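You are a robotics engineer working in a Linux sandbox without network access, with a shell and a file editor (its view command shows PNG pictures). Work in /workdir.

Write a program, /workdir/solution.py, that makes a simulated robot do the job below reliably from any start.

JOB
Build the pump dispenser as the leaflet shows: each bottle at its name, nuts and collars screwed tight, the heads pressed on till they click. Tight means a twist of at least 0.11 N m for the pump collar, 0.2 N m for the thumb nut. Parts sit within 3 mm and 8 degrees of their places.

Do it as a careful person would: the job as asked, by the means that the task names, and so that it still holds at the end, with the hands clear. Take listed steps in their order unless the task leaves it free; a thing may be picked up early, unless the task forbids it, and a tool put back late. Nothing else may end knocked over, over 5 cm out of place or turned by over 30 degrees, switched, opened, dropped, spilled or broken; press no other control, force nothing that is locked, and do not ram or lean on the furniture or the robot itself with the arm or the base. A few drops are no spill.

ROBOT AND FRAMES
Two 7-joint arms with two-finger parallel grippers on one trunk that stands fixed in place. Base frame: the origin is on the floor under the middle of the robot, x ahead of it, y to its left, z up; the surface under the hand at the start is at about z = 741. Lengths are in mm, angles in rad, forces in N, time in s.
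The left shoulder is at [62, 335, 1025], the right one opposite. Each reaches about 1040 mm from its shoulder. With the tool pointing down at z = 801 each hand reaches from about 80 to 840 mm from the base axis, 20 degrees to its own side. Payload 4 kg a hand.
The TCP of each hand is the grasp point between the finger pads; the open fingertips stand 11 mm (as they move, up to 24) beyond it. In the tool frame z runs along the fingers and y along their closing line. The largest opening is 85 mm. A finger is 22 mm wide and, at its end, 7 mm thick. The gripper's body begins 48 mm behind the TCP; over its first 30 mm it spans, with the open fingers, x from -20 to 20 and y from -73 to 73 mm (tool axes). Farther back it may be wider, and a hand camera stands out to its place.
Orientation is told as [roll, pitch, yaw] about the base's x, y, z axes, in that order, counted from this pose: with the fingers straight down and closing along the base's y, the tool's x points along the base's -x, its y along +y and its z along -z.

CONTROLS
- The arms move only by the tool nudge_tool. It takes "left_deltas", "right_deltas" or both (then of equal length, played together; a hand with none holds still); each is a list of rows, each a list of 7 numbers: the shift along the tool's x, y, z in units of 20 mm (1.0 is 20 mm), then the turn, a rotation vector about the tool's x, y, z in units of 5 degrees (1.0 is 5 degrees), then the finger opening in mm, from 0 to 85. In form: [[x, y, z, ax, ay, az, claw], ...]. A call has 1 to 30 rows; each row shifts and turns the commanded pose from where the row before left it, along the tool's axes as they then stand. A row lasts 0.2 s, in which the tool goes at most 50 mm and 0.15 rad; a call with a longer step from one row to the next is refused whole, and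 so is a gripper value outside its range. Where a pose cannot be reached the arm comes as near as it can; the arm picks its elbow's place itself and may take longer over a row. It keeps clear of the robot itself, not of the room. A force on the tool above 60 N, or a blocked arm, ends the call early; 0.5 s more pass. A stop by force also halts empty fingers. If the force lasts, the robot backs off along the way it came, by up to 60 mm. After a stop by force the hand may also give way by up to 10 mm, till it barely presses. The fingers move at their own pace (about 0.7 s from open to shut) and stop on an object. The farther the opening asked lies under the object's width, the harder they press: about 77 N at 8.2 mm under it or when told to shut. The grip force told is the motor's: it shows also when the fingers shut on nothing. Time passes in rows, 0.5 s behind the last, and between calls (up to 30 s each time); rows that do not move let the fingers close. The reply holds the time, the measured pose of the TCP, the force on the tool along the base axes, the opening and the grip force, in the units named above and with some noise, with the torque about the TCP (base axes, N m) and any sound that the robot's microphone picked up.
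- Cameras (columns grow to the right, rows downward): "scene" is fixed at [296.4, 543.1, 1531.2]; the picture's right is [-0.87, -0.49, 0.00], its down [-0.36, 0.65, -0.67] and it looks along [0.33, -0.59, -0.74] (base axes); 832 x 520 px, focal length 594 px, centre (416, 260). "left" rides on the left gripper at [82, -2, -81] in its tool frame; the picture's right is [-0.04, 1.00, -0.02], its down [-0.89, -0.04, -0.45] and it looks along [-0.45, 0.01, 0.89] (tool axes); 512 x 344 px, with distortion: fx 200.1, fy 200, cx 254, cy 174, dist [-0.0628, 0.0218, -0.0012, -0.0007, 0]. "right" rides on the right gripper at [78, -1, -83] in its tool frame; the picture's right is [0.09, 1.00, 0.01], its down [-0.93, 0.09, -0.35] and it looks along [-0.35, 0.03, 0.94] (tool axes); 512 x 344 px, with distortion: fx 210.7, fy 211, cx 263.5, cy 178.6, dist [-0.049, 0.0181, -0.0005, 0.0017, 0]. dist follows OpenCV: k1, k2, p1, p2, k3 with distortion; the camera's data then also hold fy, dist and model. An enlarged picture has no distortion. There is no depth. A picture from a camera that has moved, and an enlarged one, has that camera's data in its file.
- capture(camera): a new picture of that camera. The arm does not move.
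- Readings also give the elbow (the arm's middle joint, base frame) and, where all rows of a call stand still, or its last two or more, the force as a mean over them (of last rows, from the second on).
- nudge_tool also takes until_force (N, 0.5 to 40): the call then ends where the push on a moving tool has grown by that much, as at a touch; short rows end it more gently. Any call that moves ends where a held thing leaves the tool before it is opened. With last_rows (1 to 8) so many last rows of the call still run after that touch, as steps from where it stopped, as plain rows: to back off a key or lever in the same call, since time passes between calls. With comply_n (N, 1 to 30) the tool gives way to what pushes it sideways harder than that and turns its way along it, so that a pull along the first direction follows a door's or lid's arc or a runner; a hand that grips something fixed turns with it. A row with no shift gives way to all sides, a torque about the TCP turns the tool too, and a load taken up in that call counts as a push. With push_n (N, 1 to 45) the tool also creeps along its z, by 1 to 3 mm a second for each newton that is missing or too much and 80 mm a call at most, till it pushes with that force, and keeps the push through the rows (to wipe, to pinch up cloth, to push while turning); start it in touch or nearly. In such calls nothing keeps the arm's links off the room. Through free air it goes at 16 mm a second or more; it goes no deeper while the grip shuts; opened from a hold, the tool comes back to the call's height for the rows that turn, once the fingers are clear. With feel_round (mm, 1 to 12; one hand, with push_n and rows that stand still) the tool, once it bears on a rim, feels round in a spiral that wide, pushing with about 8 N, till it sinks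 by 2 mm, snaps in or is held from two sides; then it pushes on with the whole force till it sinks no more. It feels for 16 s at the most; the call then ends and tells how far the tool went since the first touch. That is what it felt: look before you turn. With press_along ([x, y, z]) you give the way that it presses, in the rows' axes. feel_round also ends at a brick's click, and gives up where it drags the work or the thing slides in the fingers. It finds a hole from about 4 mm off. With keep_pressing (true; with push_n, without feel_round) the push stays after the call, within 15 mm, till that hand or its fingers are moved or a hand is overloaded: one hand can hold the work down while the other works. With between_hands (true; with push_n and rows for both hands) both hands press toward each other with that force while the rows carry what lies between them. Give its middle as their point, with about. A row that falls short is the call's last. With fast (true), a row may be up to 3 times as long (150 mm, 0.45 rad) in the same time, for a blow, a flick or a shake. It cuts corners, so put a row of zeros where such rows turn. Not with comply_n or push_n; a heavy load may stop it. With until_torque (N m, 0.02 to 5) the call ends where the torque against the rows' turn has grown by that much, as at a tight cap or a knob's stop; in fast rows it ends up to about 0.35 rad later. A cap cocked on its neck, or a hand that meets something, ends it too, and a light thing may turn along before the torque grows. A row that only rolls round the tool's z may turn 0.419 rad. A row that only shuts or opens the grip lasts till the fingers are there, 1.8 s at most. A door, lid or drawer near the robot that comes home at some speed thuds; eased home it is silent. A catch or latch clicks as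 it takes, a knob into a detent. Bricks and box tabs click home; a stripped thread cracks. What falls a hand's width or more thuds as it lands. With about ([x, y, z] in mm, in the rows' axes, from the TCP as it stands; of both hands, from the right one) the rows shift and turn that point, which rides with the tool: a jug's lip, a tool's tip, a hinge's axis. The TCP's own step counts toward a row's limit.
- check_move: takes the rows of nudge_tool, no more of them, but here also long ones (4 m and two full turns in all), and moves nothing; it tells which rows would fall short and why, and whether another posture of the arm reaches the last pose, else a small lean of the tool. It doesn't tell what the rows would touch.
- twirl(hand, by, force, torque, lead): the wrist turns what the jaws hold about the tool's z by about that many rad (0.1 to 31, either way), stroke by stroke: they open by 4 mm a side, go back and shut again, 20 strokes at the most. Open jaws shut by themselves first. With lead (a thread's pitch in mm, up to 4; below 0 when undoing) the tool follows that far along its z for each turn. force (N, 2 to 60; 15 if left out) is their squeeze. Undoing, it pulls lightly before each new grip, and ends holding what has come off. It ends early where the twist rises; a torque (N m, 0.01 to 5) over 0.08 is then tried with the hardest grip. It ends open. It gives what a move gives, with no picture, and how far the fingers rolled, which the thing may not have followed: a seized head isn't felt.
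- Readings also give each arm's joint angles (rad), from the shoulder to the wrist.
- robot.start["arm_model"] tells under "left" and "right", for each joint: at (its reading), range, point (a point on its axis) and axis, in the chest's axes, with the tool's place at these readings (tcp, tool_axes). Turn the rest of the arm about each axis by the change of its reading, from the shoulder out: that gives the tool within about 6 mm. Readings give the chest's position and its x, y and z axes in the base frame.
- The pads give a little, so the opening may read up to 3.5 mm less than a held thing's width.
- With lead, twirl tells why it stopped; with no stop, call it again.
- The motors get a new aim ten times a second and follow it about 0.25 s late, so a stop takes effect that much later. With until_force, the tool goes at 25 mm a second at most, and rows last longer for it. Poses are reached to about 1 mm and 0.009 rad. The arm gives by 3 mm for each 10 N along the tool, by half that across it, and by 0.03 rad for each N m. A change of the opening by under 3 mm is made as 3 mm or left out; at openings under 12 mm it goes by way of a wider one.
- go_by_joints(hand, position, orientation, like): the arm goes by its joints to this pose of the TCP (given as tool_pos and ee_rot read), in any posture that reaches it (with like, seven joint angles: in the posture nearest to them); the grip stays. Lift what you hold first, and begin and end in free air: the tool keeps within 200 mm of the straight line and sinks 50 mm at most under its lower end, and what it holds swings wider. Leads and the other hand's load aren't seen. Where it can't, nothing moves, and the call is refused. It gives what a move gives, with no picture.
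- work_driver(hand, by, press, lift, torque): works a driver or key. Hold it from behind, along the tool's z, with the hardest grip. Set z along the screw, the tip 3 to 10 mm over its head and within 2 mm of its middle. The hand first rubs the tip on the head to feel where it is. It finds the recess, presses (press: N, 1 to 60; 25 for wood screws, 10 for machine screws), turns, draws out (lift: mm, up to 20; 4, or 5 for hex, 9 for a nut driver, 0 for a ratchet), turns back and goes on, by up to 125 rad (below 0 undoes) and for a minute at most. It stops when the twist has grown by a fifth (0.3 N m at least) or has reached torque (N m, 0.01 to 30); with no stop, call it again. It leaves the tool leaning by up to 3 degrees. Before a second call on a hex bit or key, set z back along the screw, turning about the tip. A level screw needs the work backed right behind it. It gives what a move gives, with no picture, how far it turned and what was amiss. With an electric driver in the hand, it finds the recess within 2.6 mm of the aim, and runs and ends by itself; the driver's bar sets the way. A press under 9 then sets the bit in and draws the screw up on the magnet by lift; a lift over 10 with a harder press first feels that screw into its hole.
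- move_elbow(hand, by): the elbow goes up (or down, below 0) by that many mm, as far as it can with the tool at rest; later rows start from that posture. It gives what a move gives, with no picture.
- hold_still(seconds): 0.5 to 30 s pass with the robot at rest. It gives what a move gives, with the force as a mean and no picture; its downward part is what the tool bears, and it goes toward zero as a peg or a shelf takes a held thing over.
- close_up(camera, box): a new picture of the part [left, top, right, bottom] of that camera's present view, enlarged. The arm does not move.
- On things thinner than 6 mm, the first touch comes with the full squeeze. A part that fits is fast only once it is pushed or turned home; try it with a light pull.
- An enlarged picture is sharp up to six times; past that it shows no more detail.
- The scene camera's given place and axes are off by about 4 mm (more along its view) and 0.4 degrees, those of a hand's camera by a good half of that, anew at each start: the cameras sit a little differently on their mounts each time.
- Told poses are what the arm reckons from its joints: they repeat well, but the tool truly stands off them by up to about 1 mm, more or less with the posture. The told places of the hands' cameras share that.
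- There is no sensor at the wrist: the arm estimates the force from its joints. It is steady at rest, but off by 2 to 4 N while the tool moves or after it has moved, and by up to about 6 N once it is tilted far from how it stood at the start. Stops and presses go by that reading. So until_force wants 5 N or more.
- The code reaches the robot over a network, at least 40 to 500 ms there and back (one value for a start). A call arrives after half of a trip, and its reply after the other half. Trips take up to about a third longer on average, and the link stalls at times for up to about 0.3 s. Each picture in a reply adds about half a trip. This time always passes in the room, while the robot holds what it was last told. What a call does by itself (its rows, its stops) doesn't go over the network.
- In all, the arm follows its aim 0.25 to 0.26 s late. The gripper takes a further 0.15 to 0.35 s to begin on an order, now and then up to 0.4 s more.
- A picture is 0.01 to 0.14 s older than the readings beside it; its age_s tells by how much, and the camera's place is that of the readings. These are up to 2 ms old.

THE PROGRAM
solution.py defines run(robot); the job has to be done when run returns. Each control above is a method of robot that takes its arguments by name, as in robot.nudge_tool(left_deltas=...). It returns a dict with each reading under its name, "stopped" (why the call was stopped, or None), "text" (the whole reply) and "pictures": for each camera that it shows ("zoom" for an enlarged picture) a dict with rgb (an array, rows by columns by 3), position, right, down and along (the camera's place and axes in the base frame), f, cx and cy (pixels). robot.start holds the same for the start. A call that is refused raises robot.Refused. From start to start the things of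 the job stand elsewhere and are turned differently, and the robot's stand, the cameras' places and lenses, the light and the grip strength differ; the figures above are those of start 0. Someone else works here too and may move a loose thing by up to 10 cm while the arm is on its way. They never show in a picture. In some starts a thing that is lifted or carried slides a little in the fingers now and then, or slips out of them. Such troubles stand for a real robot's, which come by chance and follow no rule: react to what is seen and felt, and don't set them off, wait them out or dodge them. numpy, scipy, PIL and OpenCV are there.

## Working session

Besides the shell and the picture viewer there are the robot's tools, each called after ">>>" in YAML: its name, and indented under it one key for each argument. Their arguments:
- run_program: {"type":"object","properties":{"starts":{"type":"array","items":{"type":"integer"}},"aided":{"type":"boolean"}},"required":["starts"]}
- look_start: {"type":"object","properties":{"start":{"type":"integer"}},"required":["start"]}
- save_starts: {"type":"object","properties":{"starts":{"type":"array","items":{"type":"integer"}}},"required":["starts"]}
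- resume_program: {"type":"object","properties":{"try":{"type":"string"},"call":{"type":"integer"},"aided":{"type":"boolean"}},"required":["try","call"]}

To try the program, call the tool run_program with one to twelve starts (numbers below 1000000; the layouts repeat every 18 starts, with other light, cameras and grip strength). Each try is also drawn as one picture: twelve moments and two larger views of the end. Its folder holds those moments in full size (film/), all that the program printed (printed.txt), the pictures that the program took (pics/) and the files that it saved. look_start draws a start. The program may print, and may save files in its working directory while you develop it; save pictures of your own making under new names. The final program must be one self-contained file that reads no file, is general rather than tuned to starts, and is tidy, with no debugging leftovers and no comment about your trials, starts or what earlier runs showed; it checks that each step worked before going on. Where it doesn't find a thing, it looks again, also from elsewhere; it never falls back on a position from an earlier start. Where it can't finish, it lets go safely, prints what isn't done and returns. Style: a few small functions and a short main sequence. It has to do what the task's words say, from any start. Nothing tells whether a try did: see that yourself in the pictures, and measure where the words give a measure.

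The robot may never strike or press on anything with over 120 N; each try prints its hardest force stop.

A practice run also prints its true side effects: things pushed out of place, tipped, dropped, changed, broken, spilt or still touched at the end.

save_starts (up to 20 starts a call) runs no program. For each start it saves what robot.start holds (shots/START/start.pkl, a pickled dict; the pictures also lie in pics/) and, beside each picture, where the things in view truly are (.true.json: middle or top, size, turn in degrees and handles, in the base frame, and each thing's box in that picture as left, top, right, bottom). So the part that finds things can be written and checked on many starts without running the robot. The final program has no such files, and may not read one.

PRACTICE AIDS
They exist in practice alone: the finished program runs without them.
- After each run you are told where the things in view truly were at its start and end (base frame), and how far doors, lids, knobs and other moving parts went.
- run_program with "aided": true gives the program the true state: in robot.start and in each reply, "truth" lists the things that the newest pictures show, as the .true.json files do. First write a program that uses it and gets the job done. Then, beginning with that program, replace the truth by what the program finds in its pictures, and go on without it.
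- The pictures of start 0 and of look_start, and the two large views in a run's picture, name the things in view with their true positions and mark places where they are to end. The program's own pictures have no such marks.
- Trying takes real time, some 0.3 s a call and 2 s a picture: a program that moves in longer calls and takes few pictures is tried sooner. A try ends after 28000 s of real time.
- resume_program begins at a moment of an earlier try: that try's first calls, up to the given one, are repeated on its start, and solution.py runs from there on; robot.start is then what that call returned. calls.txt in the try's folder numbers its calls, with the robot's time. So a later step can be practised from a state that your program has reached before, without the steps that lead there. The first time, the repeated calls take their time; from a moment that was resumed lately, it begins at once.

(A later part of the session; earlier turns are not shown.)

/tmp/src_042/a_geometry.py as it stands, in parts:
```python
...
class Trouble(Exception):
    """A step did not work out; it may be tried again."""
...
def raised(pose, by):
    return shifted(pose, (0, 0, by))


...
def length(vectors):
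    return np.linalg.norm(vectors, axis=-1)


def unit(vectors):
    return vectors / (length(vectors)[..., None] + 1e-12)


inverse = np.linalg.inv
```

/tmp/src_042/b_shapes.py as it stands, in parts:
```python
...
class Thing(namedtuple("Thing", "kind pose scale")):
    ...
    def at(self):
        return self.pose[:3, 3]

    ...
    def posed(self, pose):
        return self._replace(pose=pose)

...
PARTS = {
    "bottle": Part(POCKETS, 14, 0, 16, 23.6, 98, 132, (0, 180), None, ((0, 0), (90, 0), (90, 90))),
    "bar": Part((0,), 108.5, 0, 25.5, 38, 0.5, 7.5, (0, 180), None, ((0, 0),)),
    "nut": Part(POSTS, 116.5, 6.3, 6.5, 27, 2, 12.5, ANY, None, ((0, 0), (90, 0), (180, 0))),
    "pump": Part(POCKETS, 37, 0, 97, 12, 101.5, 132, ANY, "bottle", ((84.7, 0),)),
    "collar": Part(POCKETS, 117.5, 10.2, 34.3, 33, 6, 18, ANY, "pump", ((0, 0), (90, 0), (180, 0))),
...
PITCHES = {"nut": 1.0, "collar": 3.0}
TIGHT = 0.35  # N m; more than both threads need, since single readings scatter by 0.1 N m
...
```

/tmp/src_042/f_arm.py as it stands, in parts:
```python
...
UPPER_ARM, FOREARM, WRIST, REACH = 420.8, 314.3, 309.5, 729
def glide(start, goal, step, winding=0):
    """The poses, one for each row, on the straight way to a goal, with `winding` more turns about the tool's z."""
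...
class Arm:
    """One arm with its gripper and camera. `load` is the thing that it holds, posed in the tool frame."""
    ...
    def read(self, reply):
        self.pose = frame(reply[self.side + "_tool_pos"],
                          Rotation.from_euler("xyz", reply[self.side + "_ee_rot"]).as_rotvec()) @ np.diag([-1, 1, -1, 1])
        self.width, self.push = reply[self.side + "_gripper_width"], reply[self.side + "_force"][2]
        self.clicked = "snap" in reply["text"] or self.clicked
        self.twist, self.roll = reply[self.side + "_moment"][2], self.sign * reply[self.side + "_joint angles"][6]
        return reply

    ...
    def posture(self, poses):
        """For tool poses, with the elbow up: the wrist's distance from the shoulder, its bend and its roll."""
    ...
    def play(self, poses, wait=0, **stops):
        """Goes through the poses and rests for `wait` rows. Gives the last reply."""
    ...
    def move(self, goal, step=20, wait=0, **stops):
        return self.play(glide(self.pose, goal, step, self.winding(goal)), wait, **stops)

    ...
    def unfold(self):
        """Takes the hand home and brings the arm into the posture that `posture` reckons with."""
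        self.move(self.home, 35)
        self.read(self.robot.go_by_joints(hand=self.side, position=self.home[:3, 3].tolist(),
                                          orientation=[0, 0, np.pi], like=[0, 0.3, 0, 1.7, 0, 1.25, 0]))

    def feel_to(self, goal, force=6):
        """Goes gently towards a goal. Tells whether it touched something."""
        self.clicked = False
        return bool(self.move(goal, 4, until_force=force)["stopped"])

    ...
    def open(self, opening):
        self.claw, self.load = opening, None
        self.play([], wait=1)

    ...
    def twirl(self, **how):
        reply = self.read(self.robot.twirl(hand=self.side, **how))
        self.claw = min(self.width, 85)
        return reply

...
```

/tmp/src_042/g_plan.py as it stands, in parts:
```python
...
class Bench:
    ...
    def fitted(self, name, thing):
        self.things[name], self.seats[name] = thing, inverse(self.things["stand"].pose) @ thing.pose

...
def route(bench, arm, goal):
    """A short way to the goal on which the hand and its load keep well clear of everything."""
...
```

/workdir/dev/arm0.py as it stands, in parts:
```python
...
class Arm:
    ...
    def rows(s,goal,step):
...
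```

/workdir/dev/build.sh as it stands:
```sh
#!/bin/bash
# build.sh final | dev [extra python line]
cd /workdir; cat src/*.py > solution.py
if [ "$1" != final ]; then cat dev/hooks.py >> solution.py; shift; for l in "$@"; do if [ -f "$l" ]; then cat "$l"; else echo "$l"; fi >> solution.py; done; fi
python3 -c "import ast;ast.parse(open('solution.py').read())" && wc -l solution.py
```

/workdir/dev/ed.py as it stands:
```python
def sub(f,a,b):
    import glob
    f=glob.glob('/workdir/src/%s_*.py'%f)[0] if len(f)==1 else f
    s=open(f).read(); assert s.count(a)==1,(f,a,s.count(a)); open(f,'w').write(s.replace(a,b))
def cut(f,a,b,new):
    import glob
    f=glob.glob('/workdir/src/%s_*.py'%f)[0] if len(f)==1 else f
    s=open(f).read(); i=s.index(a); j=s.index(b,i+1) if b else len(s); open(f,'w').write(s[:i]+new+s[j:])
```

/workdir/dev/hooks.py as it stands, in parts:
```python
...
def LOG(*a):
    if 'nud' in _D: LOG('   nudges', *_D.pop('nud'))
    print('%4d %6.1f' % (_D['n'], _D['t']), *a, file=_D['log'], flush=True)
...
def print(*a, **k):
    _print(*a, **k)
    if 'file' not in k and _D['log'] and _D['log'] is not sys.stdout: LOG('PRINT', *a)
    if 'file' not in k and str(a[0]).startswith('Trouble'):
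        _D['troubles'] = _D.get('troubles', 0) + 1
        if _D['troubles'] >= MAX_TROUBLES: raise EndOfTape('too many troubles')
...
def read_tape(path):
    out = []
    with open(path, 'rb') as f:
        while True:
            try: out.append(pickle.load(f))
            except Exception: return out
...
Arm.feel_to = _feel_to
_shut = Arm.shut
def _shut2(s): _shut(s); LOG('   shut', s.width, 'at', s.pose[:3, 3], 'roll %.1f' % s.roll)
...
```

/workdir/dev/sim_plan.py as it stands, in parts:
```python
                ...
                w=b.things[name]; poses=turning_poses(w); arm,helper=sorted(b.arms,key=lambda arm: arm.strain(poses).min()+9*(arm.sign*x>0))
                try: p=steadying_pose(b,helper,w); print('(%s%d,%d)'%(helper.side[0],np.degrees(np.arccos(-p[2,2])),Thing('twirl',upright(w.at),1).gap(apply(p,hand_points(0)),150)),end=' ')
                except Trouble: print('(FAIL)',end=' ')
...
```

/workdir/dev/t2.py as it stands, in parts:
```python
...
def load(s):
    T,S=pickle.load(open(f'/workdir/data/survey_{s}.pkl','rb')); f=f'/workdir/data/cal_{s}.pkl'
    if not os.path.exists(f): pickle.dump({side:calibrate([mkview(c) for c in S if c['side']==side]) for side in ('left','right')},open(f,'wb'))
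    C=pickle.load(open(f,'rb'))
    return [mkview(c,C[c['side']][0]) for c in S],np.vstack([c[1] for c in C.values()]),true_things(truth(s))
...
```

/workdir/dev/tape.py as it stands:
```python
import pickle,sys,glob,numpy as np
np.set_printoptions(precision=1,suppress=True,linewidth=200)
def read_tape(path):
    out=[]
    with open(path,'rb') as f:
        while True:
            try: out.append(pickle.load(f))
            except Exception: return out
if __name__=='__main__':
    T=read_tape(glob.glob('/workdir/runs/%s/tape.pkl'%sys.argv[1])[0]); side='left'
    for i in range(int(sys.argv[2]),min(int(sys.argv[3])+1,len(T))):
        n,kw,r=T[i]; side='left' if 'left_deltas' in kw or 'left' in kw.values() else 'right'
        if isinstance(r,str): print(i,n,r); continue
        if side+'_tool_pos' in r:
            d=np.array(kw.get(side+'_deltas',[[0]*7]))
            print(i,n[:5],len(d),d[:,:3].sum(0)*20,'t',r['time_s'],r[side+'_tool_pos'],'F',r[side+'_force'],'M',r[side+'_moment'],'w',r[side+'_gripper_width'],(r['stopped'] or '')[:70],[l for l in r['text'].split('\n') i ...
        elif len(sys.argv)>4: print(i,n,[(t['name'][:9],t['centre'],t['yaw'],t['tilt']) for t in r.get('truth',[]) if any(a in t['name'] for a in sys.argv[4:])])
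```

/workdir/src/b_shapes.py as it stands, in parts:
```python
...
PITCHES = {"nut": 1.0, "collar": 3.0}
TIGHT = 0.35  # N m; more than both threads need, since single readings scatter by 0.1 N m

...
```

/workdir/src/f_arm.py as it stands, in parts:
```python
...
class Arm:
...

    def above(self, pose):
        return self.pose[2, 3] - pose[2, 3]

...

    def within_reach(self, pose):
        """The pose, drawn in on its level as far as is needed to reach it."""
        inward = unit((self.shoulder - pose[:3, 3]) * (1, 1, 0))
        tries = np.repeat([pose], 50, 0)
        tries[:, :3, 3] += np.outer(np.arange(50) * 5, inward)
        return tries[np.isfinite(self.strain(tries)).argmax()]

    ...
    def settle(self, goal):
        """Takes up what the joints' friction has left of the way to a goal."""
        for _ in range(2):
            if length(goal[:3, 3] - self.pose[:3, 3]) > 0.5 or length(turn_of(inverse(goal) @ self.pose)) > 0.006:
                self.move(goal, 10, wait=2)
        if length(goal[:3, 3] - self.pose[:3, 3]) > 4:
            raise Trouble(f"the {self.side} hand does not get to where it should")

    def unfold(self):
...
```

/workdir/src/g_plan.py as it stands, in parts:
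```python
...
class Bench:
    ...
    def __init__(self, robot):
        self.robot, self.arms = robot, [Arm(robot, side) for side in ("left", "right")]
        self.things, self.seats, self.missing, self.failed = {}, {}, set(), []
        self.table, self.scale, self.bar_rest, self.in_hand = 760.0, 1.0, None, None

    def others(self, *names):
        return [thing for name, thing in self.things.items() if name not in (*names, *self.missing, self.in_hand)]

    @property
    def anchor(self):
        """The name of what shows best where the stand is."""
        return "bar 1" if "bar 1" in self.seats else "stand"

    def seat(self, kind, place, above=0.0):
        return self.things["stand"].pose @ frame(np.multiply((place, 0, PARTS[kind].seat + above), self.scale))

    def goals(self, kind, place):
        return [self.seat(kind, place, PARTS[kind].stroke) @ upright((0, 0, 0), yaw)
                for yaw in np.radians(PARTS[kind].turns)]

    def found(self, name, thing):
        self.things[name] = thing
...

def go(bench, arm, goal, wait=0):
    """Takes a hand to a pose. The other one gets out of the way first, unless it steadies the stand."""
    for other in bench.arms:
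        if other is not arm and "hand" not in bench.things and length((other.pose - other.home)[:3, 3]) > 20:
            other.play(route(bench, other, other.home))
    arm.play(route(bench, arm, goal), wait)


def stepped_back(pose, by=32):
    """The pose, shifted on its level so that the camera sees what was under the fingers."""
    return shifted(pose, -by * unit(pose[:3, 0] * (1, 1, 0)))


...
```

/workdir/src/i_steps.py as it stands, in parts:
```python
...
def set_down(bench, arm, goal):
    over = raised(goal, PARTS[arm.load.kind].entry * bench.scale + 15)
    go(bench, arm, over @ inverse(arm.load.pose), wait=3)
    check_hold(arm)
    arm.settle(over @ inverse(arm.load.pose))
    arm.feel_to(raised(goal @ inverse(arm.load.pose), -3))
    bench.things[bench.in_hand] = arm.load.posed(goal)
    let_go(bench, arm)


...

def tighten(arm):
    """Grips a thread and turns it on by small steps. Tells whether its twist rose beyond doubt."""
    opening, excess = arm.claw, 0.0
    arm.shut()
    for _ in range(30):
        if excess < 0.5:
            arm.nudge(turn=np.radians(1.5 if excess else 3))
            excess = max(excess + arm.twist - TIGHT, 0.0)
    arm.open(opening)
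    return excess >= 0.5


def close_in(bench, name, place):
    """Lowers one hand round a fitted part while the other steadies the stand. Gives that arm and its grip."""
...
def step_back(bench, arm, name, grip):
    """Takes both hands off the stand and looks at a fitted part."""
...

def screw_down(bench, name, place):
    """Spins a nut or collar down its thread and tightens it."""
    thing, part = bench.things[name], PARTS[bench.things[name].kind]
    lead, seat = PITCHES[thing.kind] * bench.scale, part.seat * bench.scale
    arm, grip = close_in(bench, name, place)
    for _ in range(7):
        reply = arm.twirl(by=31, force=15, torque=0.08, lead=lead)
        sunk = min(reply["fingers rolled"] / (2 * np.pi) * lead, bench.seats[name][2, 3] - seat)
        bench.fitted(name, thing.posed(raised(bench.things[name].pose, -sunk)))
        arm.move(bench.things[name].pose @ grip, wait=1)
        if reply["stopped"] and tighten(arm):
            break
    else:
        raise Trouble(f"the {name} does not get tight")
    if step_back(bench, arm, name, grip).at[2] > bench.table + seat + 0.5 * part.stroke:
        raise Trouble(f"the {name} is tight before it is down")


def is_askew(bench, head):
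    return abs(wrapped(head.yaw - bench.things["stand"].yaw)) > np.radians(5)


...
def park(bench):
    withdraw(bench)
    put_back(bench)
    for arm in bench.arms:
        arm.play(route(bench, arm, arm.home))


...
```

```bash
cd /workdir && diff -rq src /tmp/src_042; cat dev/ed.py; grep -n "posture(\|\.roll\b" src/*.py dev/hooks.py
```

```text
def sub(f,a,b):
    import glob
    f=glob.glob('/workdir/src/%s_*.py'%f)[0] if len(f)==1 else f
    s=open(f).read(); assert s.count(a)==1,(f,a,s.count(a)); open(f,'w').write(s.replace(a,b))
def cut(f,a,b,new):
    import glob
    f=glob.glob('/workdir/src/%s_*.py'%f)[0] if len(f)==1 else f
    s=open(f).read(); i=s.index(a); j=s.index(b,i+1) if b else len(s); open(f,'w').write(s[:i]+new+s[j:])
src/f_arm.py:34:        self.twist, self.roll = reply[self.side + "_moment"][2], self.sign * reply[self.side + "_joint angles"][6]
src/f_arm.py:48:    def posture(self, poses):
src/f_arm.py:59:        reach, bend, roll = self.posture(poses)
src/f_arm.py:72:        rolls = np.unwrap([self.roll, *self.posture(np.array([self.pose] + glide(self.pose, goal, 40)))[2]])
dev/hooks.py:125:def _shut2(s): _shut(s); LOG('   shut', s.width, 'at', s.pose[:3, 3], 'roll %.1f' % s.roll)
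```

```bash
cd /workdir && grep -n "AIM_NOZZLE" runs/042_start5{4,5,9}/log.txt; cat > dev/an.py <<'E'
exec(open('/workdir/dev/lib.py').read())
d=sys.argv[1]; t=read_tape(f'/workdir/runs/{d}/tape.pkl'); L=open(f'/workdir/runs/{d}/log.txt').read().split('\n')
for j,l in enumerate(L):
    if 'AIM_NOZ' in l:
        i=int([x for x in L[j:] if ' shut ' in x][0].split()[0]); print('--')
        for i in range(i-1,i+4):
            n,k,r=t[i]; s='left' if 'left_deltas' in k else 'right'; rows=np.array(k[s+'_deltas'])
            print(i,len(rows),'cmd',(rows[:,:3].sum(0)*20).round(1),(rows[:,3:6].sum(0)*5).round(1),rows[-1,6],'yaw %.1f'%np.degrees(r[s+'_ee_rot'][2]),r[s+'_tool_pos'],r[s+'_gripper_width'])
E
python3 dev/an.py 042_start54
```

```text
runs/042_start54/log.txt:275: 535 1569.6 AIM_NOZZLE head 2 0
runs/042_start54/log.txt:300: 585 1645.0 AIM_NOZZLE head 3 60
runs/042_start54/log.txt:313: 611 1684.5 AIM_NOZZLE head 3 60
runs/042_start55/log.txt:311: 815 1817.5 AIM_NOZZLE head 1 -60
runs/042_start55/log.txt:352: 933 2087.5 AIM_NOZZLE head 2 0
runs/042_start59/log.txt:254: 519 1533.6 AIM_NOZZLE head 1 -60
runs/042_start59/log.txt:294: 590 1645.7 AIM_NOZZLE head 3 60
--
549 3 cmd [-0.3 -0.8 -0.5] [-0.4 -0.  -0. ] 40.0 yaw -152.6 [674.8, -25.6, 926.5] 40.7
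550 1 cmd [0. 0. 0.] [0. 0. 0.] 0.0 yaw -152.6 [675.3, -25.3, 927.1] 23.7
551 5 cmd [-0.2  0.5  0.4] [ 0.2 -0.1 17.3] 0.0 yaw -170.0 [674.9, -25.8, 926.9] 23.7
552 3 cmd [0.4 0.1 0.2] [ 0.2  0.2 -0.1] 0.0 yaw -169.9 [675.6, -26.2, 926.9] 23.7
553 1 cmd [0. 0. 0.] [0. 0. 0.] 40.0 yaw -169.9 [675.8, -25.7, 925.1] 40.5
--
598 3 cmd [-0.2 -0.5  0.1] [-0.2 -0.3  0.2] 40.0 yaw -154.7 [670.7, -88.2, 927.1] 40.0
599 1 cmd [0. 0. 0.] [0. 0. 0.] 0.0 yaw -154.7 [670.1, -88.3, 926.4] 23.2
600 4 cmd [ 0.4  0.2 -0.3] [ -0.1   0.1 -14.7] 0.0 yaw -140.1 [670.8, -88.3, 926.8] 23.2
601 1 cmd [0. 0. 0.] [0. 0. 0.] 40.0 yaw -140.1 [671.1, -88.6, 927.0] 39.6
602 4 cmd [ -0.1  -0.  -35. ] [ 0. -0.  0.] 40.0 yaw -140.1 [671.2, -88.3, 962.1] 39.6
--
623 8 cmd [-0.4  0.4 30.1] [ 0.1 -0.   0. ] 40.0 yaw -157.3 [669.8, -88.0, 926.8] 39.6
624 1 cmd [0. 0. 0.] [0. 0. 0.] 0.0 yaw -157.3 [670.1, -88.5, 927.4] 23.7
625 4 cmd [ 0.  -0.4  0.7] [ 0.  -0.1 12.6] 0.0 yaw -170.0 [670.0, -88.4, 927.3] 23.7
626 3 cmd [ 0.  -0.3  0.6] [ 0.  -0.4 -0.1] 0.0 yaw -170.2 [669.8, -87.6, 927.5] 23.7
627 1 cmd [0. 0. 0.] [0. 0. 0.] 40.0 yaw -169.9 [669.8, -87.3, 925.7] 40.5
```

```bash
cd /workdir && sed -n 288,326p runs/042_start54/log.txt | cut -c1-170; cat dev/tt.py; python3 dev/tt.py 042_start54 575 632 head 2>&1 | cut -c1-200 | tail -40
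```

```text
 567 1622.7    feel False off [-0.3  0.  -0.6] push -0.2
 569 1625.2    shut 23.7 at [ 597.1 -266.7  766.3] roll -0.3
 572 1627.7 INSERT right head 3 60 True
 574 1632.1    hand head shift [-0.6 -0.4  0. ] turn [-0.  -0.   0.2] share 0.63
 574 1632.1       true in tool [ -1.  -12.2   8.7] yaw 0 tilt 0
 574 1632.1 SKEW after head 3
 575 1632.1    see bar@[677.2 -18.3 853.1] y85.0 l0.0 moved [1.9 8.  0. ] -0.1 share 0.74
 576 1632.1    see collar@[671.  -88.2 863.7] y10.0 l0.0 moved [-0.8 -8.   0. ] 0.0 share 0.73
 580 1638.1    feel False off [0.7 0.1 4.1] push 4.8
 581 1640.7    round ['the right tool went since the first touch: [-1.0, 0.0, -4.5]']
 581 1640.7    ! nudge_tool stopped in row 2 (right hand): it sank and bears again, or is held from two sides; the commanded pose is now the measured one ['heard: snap']
 585 1645.0    see head@[671.  -87.4 898.8] y-108.3 l0.0 moved [0.  0.7 0. ] -13.4 share 0.73
 585 1645.0 AIM_NOZZLE head 3 60
 585 1645.0 STEADY_STAND left head@[671.  -87.4 898.8] y-108.3 l0.0
 589 1656.7    feel True off [ 0.   0.1 30.2] push -0.4
 595 1665.7    nudges [+4 z780.2 F6] [+4 z780.2 F11] [+4 z780.1 F18] [+4 z780.1 F23]
 595 1665.7    see head@[670.5 -88.3 898.8] y-109.9 l0.0 moved [-0.5 -0.8  0. ] -1.6 share 0.70
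 597 1669.0    feel False off [ 0.4 -0.3  0.1] push 0.2
 599 1671.5    shut 23.2 at [670.1 -88.3 926.4] roll -0.0
 609 1682.4    nudges [-5 z780.1 F16] [-3 z780.2 F10] [-3 z780.2 F5]
 609 1682.4    see bar@[675.9 -27.2 853.1] y85.1 l0.0 moved [ 0.1 -0.8  0. ] 0.0 share 0.71
 610 1682.4    see head@[669.8 -88.1 898.8] y-82.3 l0.0 moved [-0.8  1.   0. ] 27.5 share 0.68
 610 1682.4 PRINT Trouble: the head 3 still points aside
 610 1682.4 WITHDRAW
 611 1684.5 FIT_PART head 3 head 60
 611 1684.5 AIM_NOZZLE head 3 60
 611 1684.5 STEADY_STAND left head@[669.8 -88.1 898.8] y-82.3 l0.0
 615 1693.9    feel True off [ 1.3  0.1 30.3] push 0.1
 621 1703.0    nudges [+4 z780.3 F6] [+4 z780.3 F12] [+4 z780.2 F18] [+4 z780.2 F24]
 621 1703.0    see head@[670.  -88.1 898.8] y-82.3 l0.0 moved [ 0.2 -0.   0. ] 0.0 share 0.76
 623 1706.5    feel False off [-0.2  0.1  0.1] push 0.2
 624 1707.9    shut 23.7 at [670.1 -88.5 927.4] roll 0.0
 635 1719.6    nudges [-5 z780.3 F14] [-3 z780.3 F10] [-3 z780.3 F5]
 635 1719.6    see bar@[676.  -30.9 853.1] y84.9 l0.0 moved [ 0.7 -4.7  0. ] -0.2 share 0.62
 636 1719.6    see head@[670.4 -87.7 898.8] y-95.4 l0.0 moved [-0.   5.1  0. ] -12.9 share 0.74
 636 1719.6 PARK
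 636 1719.6 WITHDRAW
 639 1728.7 PRINT The dispenser is built.
 639 1728.7 END real 2837
import sys; sys.path.insert(0,'/workdir/dev')
from tape import read_tape
d,a,b,name=sys.argv[1],int(sys.argv[2]),int(sys.argv[3]),sys.argv[4].split(',')
t=read_tape(f'/workdir/runs/{d}/tape.pkl')
for i in range(a,min(b+1,len(t))):
    n,k,r=t[i]
    if isinstance(r,str): continue
    s=[x for x in('left','right') if x+'_deltas' in k or k.get('camera')==x or k.get('hand')==x][0]
    print(i,n[:5],r.get(s+'_tool_pos',''),r.get(s+'_force',''),r.get(s+'_moment',''),r.get(s+'_gripper_width',''),[(x['name'][-4:],x['centre'],x['yaw'],x['tilt']) for x in r.get('truth',[]) if any(m in x['name'] for m in name)] if r.get('pictures') else '')
593 nudge [657.5, 113.1, 780.1] [-9.6, 3.9, 23.0] [-0.15, -0.15, 0.14] 0.0 
594 nudge [642.3, -102.3, 971.2] [-1.0, 2.3, 0.6] [-0.47, 0.11, 0.07] 40.0 
595 close     [('head', [663.0, -25.0, 907.0], -96.0, 0), ('head', [660.0, -83.0, 909.0], -110.0, 0), ('head', [670.0, 37.0, 908.0], -96.0, 0)]
596 nudge [670.6, -87.5, 956.6] [-1.9, 1.9, 0.5] [-0.38, -0.23, 0.06] 40.0 
597 nudge [670.9, -88.6, 926.8] [-3.5, 2.4, 0.2] [-0.35, -0.44, -0.03] 40.0 
598 nudge [670.7, -88.2, 927.1] [-2.8, 2.6, 0.5] [-0.38, -0.21, -0.01] 40.0 
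599 nudge [670.1, -88.3, 926.4] [-2.7, 2.4, 0.1] [-0.32, -0.16, -0.07] 23.2 
600 nudge [670.8, -88.3, 926.8] [-3.5, 2.8, -1.8] [-0.5, -0.39, -0.12] 23.2 
601 nudge [671.1, -88.6, 927.0] [-3.2, 3.0, -1.8] [-0.52, -0.28, -0.09] 39.6 
602 nudge [671.2, -88.3, 962.1] [-3.4, 3.2, -1.6] [-0.38, -0.37, 0.06] 39.6 
603 nudge [640.3, -101.2, 976.7] [0.0, 2.2, -0.5] [-0.29, 0.27, 0.12] 39.6 
604 nudge [657.9, 112.9, 780.1] [-6.5, 2.7, 15.7] [-0.11, -0.21, 0.06] 0.0 
605 nudge [657.9, 112.8, 780.2] [-4.3, 1.6, 9.7] [-0.08, -0.27, 0.09] 0.0 
606 nudge [657.9, 112.8, 780.2] [-2.6, 0.7, 5.2] [-0.06, -0.3, 0.11] 0.0 
607 nudge [657.4, 113.5, 791.3] [-0.7, -0.3, -0.6] [0.07, -0.12, -0.03] 0.0 
608 nudge [647.1, 153.2, 836.0] [0.8, 1.0, -1.9] [-0.32, 0.0, -0.12] 0.0 
609 close     [('head', [664.0, -25.0, 908.0], -96.0, 0), ('head', [658.0, -89.0, 909.0], -84.0, 1), ('head', [671.0, 36.0, 908.0], -96.0, 0)]
610 close     [('head', [664.0, -25.0, 908.0], -96.0, 0), ('head', [658.0, -89.0, 909.0], -84.0, 1), ('head', [671.0, 36.0, 908.0], -96.0, 0)]
611 nudge [646.6, 152.0, 876.1] [-0.9, -0.8, -0.9] [0.14, -0.16, -0.01] 0.0 
612 nudge [400.7, -480.4, 1029.1] [-3.7, 2.0, 0.3] [-0.37, -0.35, 0.2] 39.6 
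613 nudge [646.1, 152.2, 835.8] [-0.3, -0.2, -0.7] [0.0, -0.11, 0.06] 0.0 
614 nudge [655.5, 111.6, 792.0] [0.8, -0.5, -0.5] [0.05, 0.16, -0.14] 0.0 
615 nudge [657.5, 112.2, 780.4] [-0.7, 1.2, 0.1] [-0.12, 0.0, 0.09] 0.0 
616 nudge [657.4, 112.1, 780.3] [-2.3, 2.1, 5.8] [-0.14, 0.03, 0.1] 0.0 
617 nudge [657.3, 112.1, 780.3] [-4.6, 3.1, 11.9] [-0.17, 0.09, 0.08] 0.0 
618 nudge [657.3, 112.2, 780.2] [-7.0, 4.2, 17.9] [-0.2, 0.13, 0.09] 0.0 
619 nudge [657.3, 112.2, 780.2] [-9.2, 5.2, 23.8] [-0.23, 0.17, 0.09] 0.0 
620 nudge [640.4, -100.6, 971.7] [-2.8, 1.7, 0.4] [-0.36, -0.39, 0.09] 39.6 
621 close     [('head', [664.0, -25.0, 907.0], -96.0, 0), ('head', [658.0, -89.0, 909.0], -84.0, 1), ('head', [671.0, 36.0, 908.0], -96.0, 0)]
622 nudge [670.2, -87.6, 956.8] [-3.4, 1.3, -0.6] [-0.18, -0.41, 0.13] 39.6 
623 nudge [669.8, -88.0, 926.8] [-1.6, 2.6, 0.2] [-0.65, -0.2, 0.12] 39.6 
624 nudge [670.1, -88.5, 927.4] [-1.6, 2.0, 1.7] [-0.53, -0.13, 0.14] 23.7 
625 nudge [670.0, -88.4, 927.3] [-0.2, 1.6, 2.3] [-0.28, 0.01, 0.03] 23.7 
626 nudge [669.8, -87.6, 927.5] [-0.2, 1.7, 2.4] [-0.29, 0.01, 0.03] 23.7 
627 nudge [669.8, -87.3, 925.7] [-1.4, 2.9, 0.1] [-0.32, -0.16, -0.03] 40.5 
628 nudge [669.6, -87.5, 960.5] [-1.9, 2.1, 0.2] [-0.22, -0.17, 0.12] 40.5 
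629 nudge [640.5, -100.2, 976.6] [-0.4, 2.9, -1.0] [-0.47, 0.15, -0.06] 40.5 
630 nudge [657.6, 112.0, 780.3] [-3.1, 3.4, 13.9] [-0.15, 0.15, -0.03] 0.0 
631 nudge [657.6, 112.0, 780.3] [-1.6, 2.7, 10.0] [-0.14, 0.11, -0.02] 0.0 
632 nudge [657.6, 111.9, 780.3] [1.2, 0.8, 5.0] [-0.14, 0.04, 0.02] 0.0 
```

```bash
cd /workdir && python3 - <<'E'
exec(open('dev/ed.py').read())
sub('f','''        self.twist, self.roll = reply[self.side + "_moment"][2], self.sign * reply[self.side + "_joint angles"][6]
''','''        self.twist, self.joints = reply[self.side + "_moment"][2], reply[self.side + "_joint angles"]
''')
sub('f','''    def above(self, pose):''','''    @property
    def contorted(self):
        """Whether the elbow has swung aside or the wrist has bent over, unlike what `posture` reckons with."""
        return abs(self.joints[2]) > 0.9 or abs(self.joints[4]) > 2.1 or self.joints[5] < 0.2

    def above(self, pose):''')
cut('f','    def posture(self, poses):','    def within_reach','''    def posture(self, poses):
        """For tool poses, with the elbow up: the wrist's distance from the shoulder, its bend, inward bend and roll."""
        wrist = poses[..., :3, 3] - WRIST * poses[..., :3, 2] - self.shoulder
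        reach, way = length(wrist), unit(wrist)
        up = unit((0, 0, 1) - way * way[..., 2:])
        angle = np.arccos(np.clip((FOREARM ** 2 + reach ** 2 - UPPER_ARM ** 2) / (2 * FOREARM * reach), -1, 1))[..., None]
        forearm, inward = way * np.cos(angle) - up * np.sin(angle), -way * np.sin(angle) - up * np.cos(angle)
        x, y, z = np.einsum("...i,...ij->j...", forearm, poses[..., :3, :3])
        return reach, np.arccos(np.clip(z, -1, 1)), (inward * poses[..., :3, 2]).sum(-1), -np.arctan2(y, x)

    def strain(self, poses):
        """How awkward tool poses are: 0 if easy, infinite if out of reach."""
        reach, bend, inward, roll = self.posture(poses)
        excesses = ((reach - 690) / 40, (0.6 - bend) / 0.3, (0.2 - inward) / 0.25, abs(roll) / 2.5)
        return np.where((reach > REACH) | (reach < 280) | (bend > 1.97), np.inf, (np.maximum(excesses, 0) ** 2).sum(0))

''')
sub('f','''        rolls = np.unwrap([self.roll, *self.posture(np.array([self.pose] + glide(self.pose, goal, 40)))[2]])
''','''        rolls = np.unwrap([self.sign * self.joints[6], *self.posture(np.array([self.pose] + glide(self.pose, goal, 40)))[3]])
''')
sub('f','''        if length(goal[:3, 3] - self.pose[:3, 3]) > 4:
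            raise Trouble(f"the {self.side} hand does not get to where it should")
''','''        self.check_at(goal, 4)

    def check_at(self, goal, within):
        if length(goal[:3, 3] - self.pose[:3, 3]) > within:
            raise Trouble(f"the {self.side} hand does not get to where it should")
''')
cut('g','def go(bench','def stepped_back','''def go_home(bench, arm):
    arm.play(route(bench, arm, arm.home))
    if arm.contorted:
        arm.unfold()


def go(bench, arm, goal, wait=0):
    """Takes a hand to a pose. The other one gets out of the way first, unless it steadies the stand."""
    for other in bench.arms:
        if other is not arm and "hand" not in bench.things and length((other.pose - other.home)[:3, 3]) > 20:
            go_home(bench, other)
    if arm.contorted:
        go_home(bench, arm)
    arm.play(route(bench, arm, goal), wait)
    arm.check_at(goal, 15)


''')
sub('i','''    arm.feel_to(raised(goal @ inverse(arm.load.pose), -3))
''','''    if not arm.feel_to(raised(goal @ inverse(arm.load.pose), -3)):
        arm.check_at(goal @ inverse(arm.load.pose), 10)
''')
sub('i','''        arm.play(route(bench, arm, arm.home))
''','''        go_home(bench, arm)
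''')
sub('i','''def tighten(arm):
    """Grips a thread and turns it on by small steps. Tells whether its twist rose beyond doubt."""''','''def spin_down(bench, arm, name, grip):
    """Twirls a nut or collar down its thread till the twist rises."""
    kind = bench.things[name].kind
    lead, seat = PITCHES[kind] * bench.scale, PARTS[kind].seat * bench.scale
    for _ in range(5):
        reply, thing = arm.twirl(by=31, force=15, torque=0.08, lead=lead), bench.things[name]
        sunk = min(reply["fingers rolled"] / (2 * np.pi) * lead, bench.seats[name][2, 3] - seat)
        bench.fitted(name, thing.posed(raised(thing.pose, -sunk)))
        arm.move(bench.things[name].pose @ grip, wait=1)
        if reply["stopped"]:
            return
    raise Trouble(f"the {name} turns without end")


def tighten(arm, twist):
    """Grips a thread and turns it on by small steps. Tells whether it clearly bore more than a twist."""''')
sub('i','arm.twist - TIGHT','arm.twist - twist')
cut('i','def screw_down','def is_askew','''def screw_down(bench, name, place):
    part = PARTS[bench.things[name].kind]
    arm, grip = close_in(bench, name, place)
    for twist in TWISTS:
        spin_down(bench, arm, name, grip)
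        if tighten(arm, twist):
            break
    else:
        raise Trouble(f"the {name} does not get tight")
    if step_back(bench, arm, name, grip).at[2] > bench.table + part.seat * bench.scale + 0.5 * part.stroke:
        raise Trouble(f"the {name} is tight before it is down")


''')
sub('b','''TIGHT = 0.35  # N m; more than both threads need, since single readings scatter by 0.1 N m''','''TWISTS = (0.35, 0.3, 0.26, 0.26)  # N m, for each try: more than the threads need, but less where the pads slip''')
sub('/workdir/dev/hooks.py',"'roll %.1f' % s.roll","'roll %.1f' % s.joints[6]")
sub('/workdir/dev/hooks.py',"_shut = Arm.shut","""_unfold = Arm.unfold
def _unfold2(s): LOG('   ! UNFOLD', s.side, s.joints); _unfold(s)
Arm.unfold = _unfold2
_shut = Arm.shut""")
E
dev/build.sh dev "MAX_TROUBLES=8"; cat dev/lib.py | head -12; awk 'length>125' src/*.py | cut -c1-80
sed -i "s/print('(%s%d,%d)'%(helper.side\[0\],/print('(%s%.1f %d,%d)'%(helper.side[0],helper.posture(p)[2],/" dev/sim_plan.py
(python3 dev/sim_plan.py 0 1 2 3 4 5 6 7 8 > /tmp/sp1.txt 2>&1 & python3 dev/sim_plan.py 9 10 11 12 13 14 15 16 17 > /tmp/sp2.txt 2>&1; wait); cat /tmp/sp1.txt /tmp/sp2.txt
```

```text
1868 solution.py
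import glob,pickle,time,sys
for _f in sorted(glob.glob('/workdir/src/*.py')): exec(compile(open(_f).read(),_f,'exec'))
np.set_printoptions(precision=2,suppress=True,linewidth=200)
def draw(view,things,k=1,others=(),col=(0,255,0)):
    im=cv2.resize((255*(view.rgb/255.)**.75).astype('u1')[:,:,::-1].copy(),None,fx=k,fy=k,interpolation=cv2.INTER_CUBIC)
    for t in things:
        p,w=shown_edges(view,t,others)
        for u in (view.project(t.point(p))+.5)*k-.5: cv2.circle(im,tuple(np.round(u).astype(int)),0,col,-1)
    return im
def tile(ims,cols,out='/tmp/a.png',k=1):
    h=max(i.shape[0] for i in ims); w=max(i.shape[1] for i in ims); M=np.zeros((h*((len(ims)+cols-1)//cols),w*cols,3),'u1')
    for n,i in enumerate(ims): M[n//cols*h:n//cols*h+i.shape[0],n%cols*w:n%cols*w+i.shape[1]]=i
    guesses = (guess for guess in itertools.islice(guesses, count ** 2) if possi
    return [recognise(guess, facing(views, guess, others), 2 if on_end else 14, 
0 over 38 move [-40.   0.] 15 gap 30 | bottle l7 l7 l15 | bar r7 | nut l0 (r0.5 42,150) r15 (l0.4 51,140) | pump r15 r15 r7 | collar l7 (r0.1 42,113) l7 (l-0.0 42,64) r15 (l0.6 51,80) | head l-7 r7 r0 t 13
1 over 22 move [-36.   0.] 0 gap 30 | bottle l15 l15 l22 | bar l7 | nut l0 (r0.2 60,145) r7 (l0.2 42,132) | pump r15 r15 r15 | collar r7 (r0.2 60,99) r7 (l0.2 42,47) r7 (l0.2 42,91) | head l7 l15 r7 t 16
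2 over 46 move [-36.   8.] 24 gap 12 | bottle l15 l7 l15 | bar r0 | nut l0 (r-0.1 42,147) r0 (l0.1 42,150) | pump r7 r7 r7 | collar l7 (r-0.1 42,101) r15 (l0.1 42,78) r15 (l0.1 42,129) | head l0 r0 r0 t 16
3 over 60 move [-48.  24.] 21 gap -6 | bottle l7 l15 l22 | bar r0 | nut l0 (r0.4 42,150) r0 (l0.2 42,150) | pump r15 r15 r15 | collar l15 (r0.4 42,119) r7 (l0.2 42,70) r15 (l0.2 42,120) | head NONE r0 r0 t 20
4 over 11 move [-28.   8.] -6 gap 10 | bottle l7 l15 l15 | bar r7 | nut l22 (r0.3 42,150) r15 (l0.3 42,150) | pump r15 r15 r15 | collar r30 (r0.3 42,127) r7 (l0.3 42,78) r0 (l0.3 42,127) | head l7 r7 r0 t 10
5 over 62 move [-48.  32.] 18 gap 30 | bottle l38 l15 l30 | bar r-7 | nut l0 (r0.4 42,150) r15 (l0.1 42,150) | pump r15 r7 r7 | collar l7 (r0.4 42,116) r0 (l0.1 42,69) r0 (l0.1 42,117) | head r0 r0 r-15 t 12
6 over 81 move [-64.  32.] 24 gap -2 | bottle l22 l15 l15 | bar r7 | nut l22 (r0.4 42,150) r0 (l0.2 42,150) | pump r15 r15 r15 | collar l22 (r0.4 42,127) r22 (l0.2 42,79) r0 (l0.2 42,129) | head l7 r0 r0 t 13
7 over 42 move [-36.  16.] 18 gap 20 | bottle l15 l15 l7 | bar r0 | nut l0 (r0.8 42,96) r0 (l0.1 42,149) | pump r15 r8 r7 | collar l7 (r0.6 51,73) l22 (l0.1 42,60) r0 (l0.1 42,106) | head r0 r0 r0 t 16
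8 over 9 move [-12.   8.] 6 gap 13 | bottle l22 l7 l15 | bar r0 | nut l7 (r0.5 42,142) r0 (l0.5 42,150) | pump r15 r15 r7 | collar r7 (r0.5 42,99) r7 (l0.5 42,62) r0 (l0.5 42,107) | head l7 l7 r0 t 14
9 over 12 move [-12.   8.] 9 gap 30 | bottle l7 l7 l15 | bar r0 | nut l7 (r0.3 42,150) r0 (l0.2 42,150) | pump r15 r7 r7 | collar l7 (r0.3 42,121) l15 (l0.2 42,73) r0 (l0.2 42,121) | head r15> l7 r0 r0 t 12
10 over 33 move [-40.   8.] 6 gap 22 | bottle l7 l15 l7 | bar r7 | nut l0 (r0.4 34,125) r0 (l0.2 42,144) | pump r15 r7 r7 | collar r15 (r0.4 34,84) r7 (l0.2 42,58) r15 (l0.2 42,102) | head l-7 l15 r0 t 15
11 over 24 move [-24.  -8.] -12 gap 24 | bottle l7 l0 l7 | bar l0 | nut l0 (r0.2 42,150) r0 (l0.4 42,150) | pump r22 r15 r15 | collar r30 (r0.2 42,121) r15 (r0.2 42,71) r7 (l0.4 42,119) | head l7 l7 r7 t 12
12 over 31 move [-28. -24.] -9 gap 23 | bottle l0 l7 l7 | bar r15 | nut l7 (r0.1 42,147) r0 (l0.8 42,150) | pump r30 r22 r22 | collar l7 (r0.1 42,103) r15 (r0.1 42,56) r7 (l0.8 42,111) | head l7 l7 r7 t 17
13 over 3 move [-12.   8.] -3 gap 30 | bottle l7 l7 l7 | bar r15 | nut l7 (r0.2 42,148) r7 (l0.8 42,148) | pump r22 r15 r15 | collar l7 (r0.2 42,105) r15 (r0.2 42,58) r7 (l0.8 42,105) | head l7 r15 r7 t 14
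14 over 105 move [-88.  48.] 24 gap -6 | bottle l15 l22 l22 | bar r0 | nut l0 (r0.6 42,95) r7 (l0.1 42,144) | pump r15 r7 r7 | collar l7 (r0.7 51,66) r0 (l0.1 42,57) r15 (l0.1 42,102) | head NONE l22 r0 t 28
15 over 90 move [-84.  16.] 24 gap 19 | bottle l22 l7 l22 | bar r0 | nut l0 (r0.3 42,141) r-7 (l0.4 42,140) | pump r7 r7 r7 | collar l15 (r0.3 42,99) l22 (l0.4 42,56) r7 (l0.4 42,99) | head r0 r15 r7 t 22
16 over 66 move [-80. -24.] 24 gap 8 | bottle l7 l22 l15 | bar l15 | nut l0 (r0.4 42,150) r0 (l0.1 42,150) | pump r7 r8 r7 | collar l30 (r0.4 42,122) r-38 (l0.1 42,75) r15 (l0.1 42,124) | head l7 r0 r0 t 19
17 over 52 move [-40. -24.] -21 gap 29 | bottle l0 l0 l0 | bar l-7 | nut l0 (r0.4 42,141) r0 (l0.7 51,105) | pump r30 r30 r30 | collar l0 (r0.4 42,100) l7 (r0.2 42,57) r7 (l0.7 51,59) | head l0 r0> l0 r7 t 19
```

```bash
cd /workdir && cp -r src /tmp/src_043
```

```text
(no output)
```

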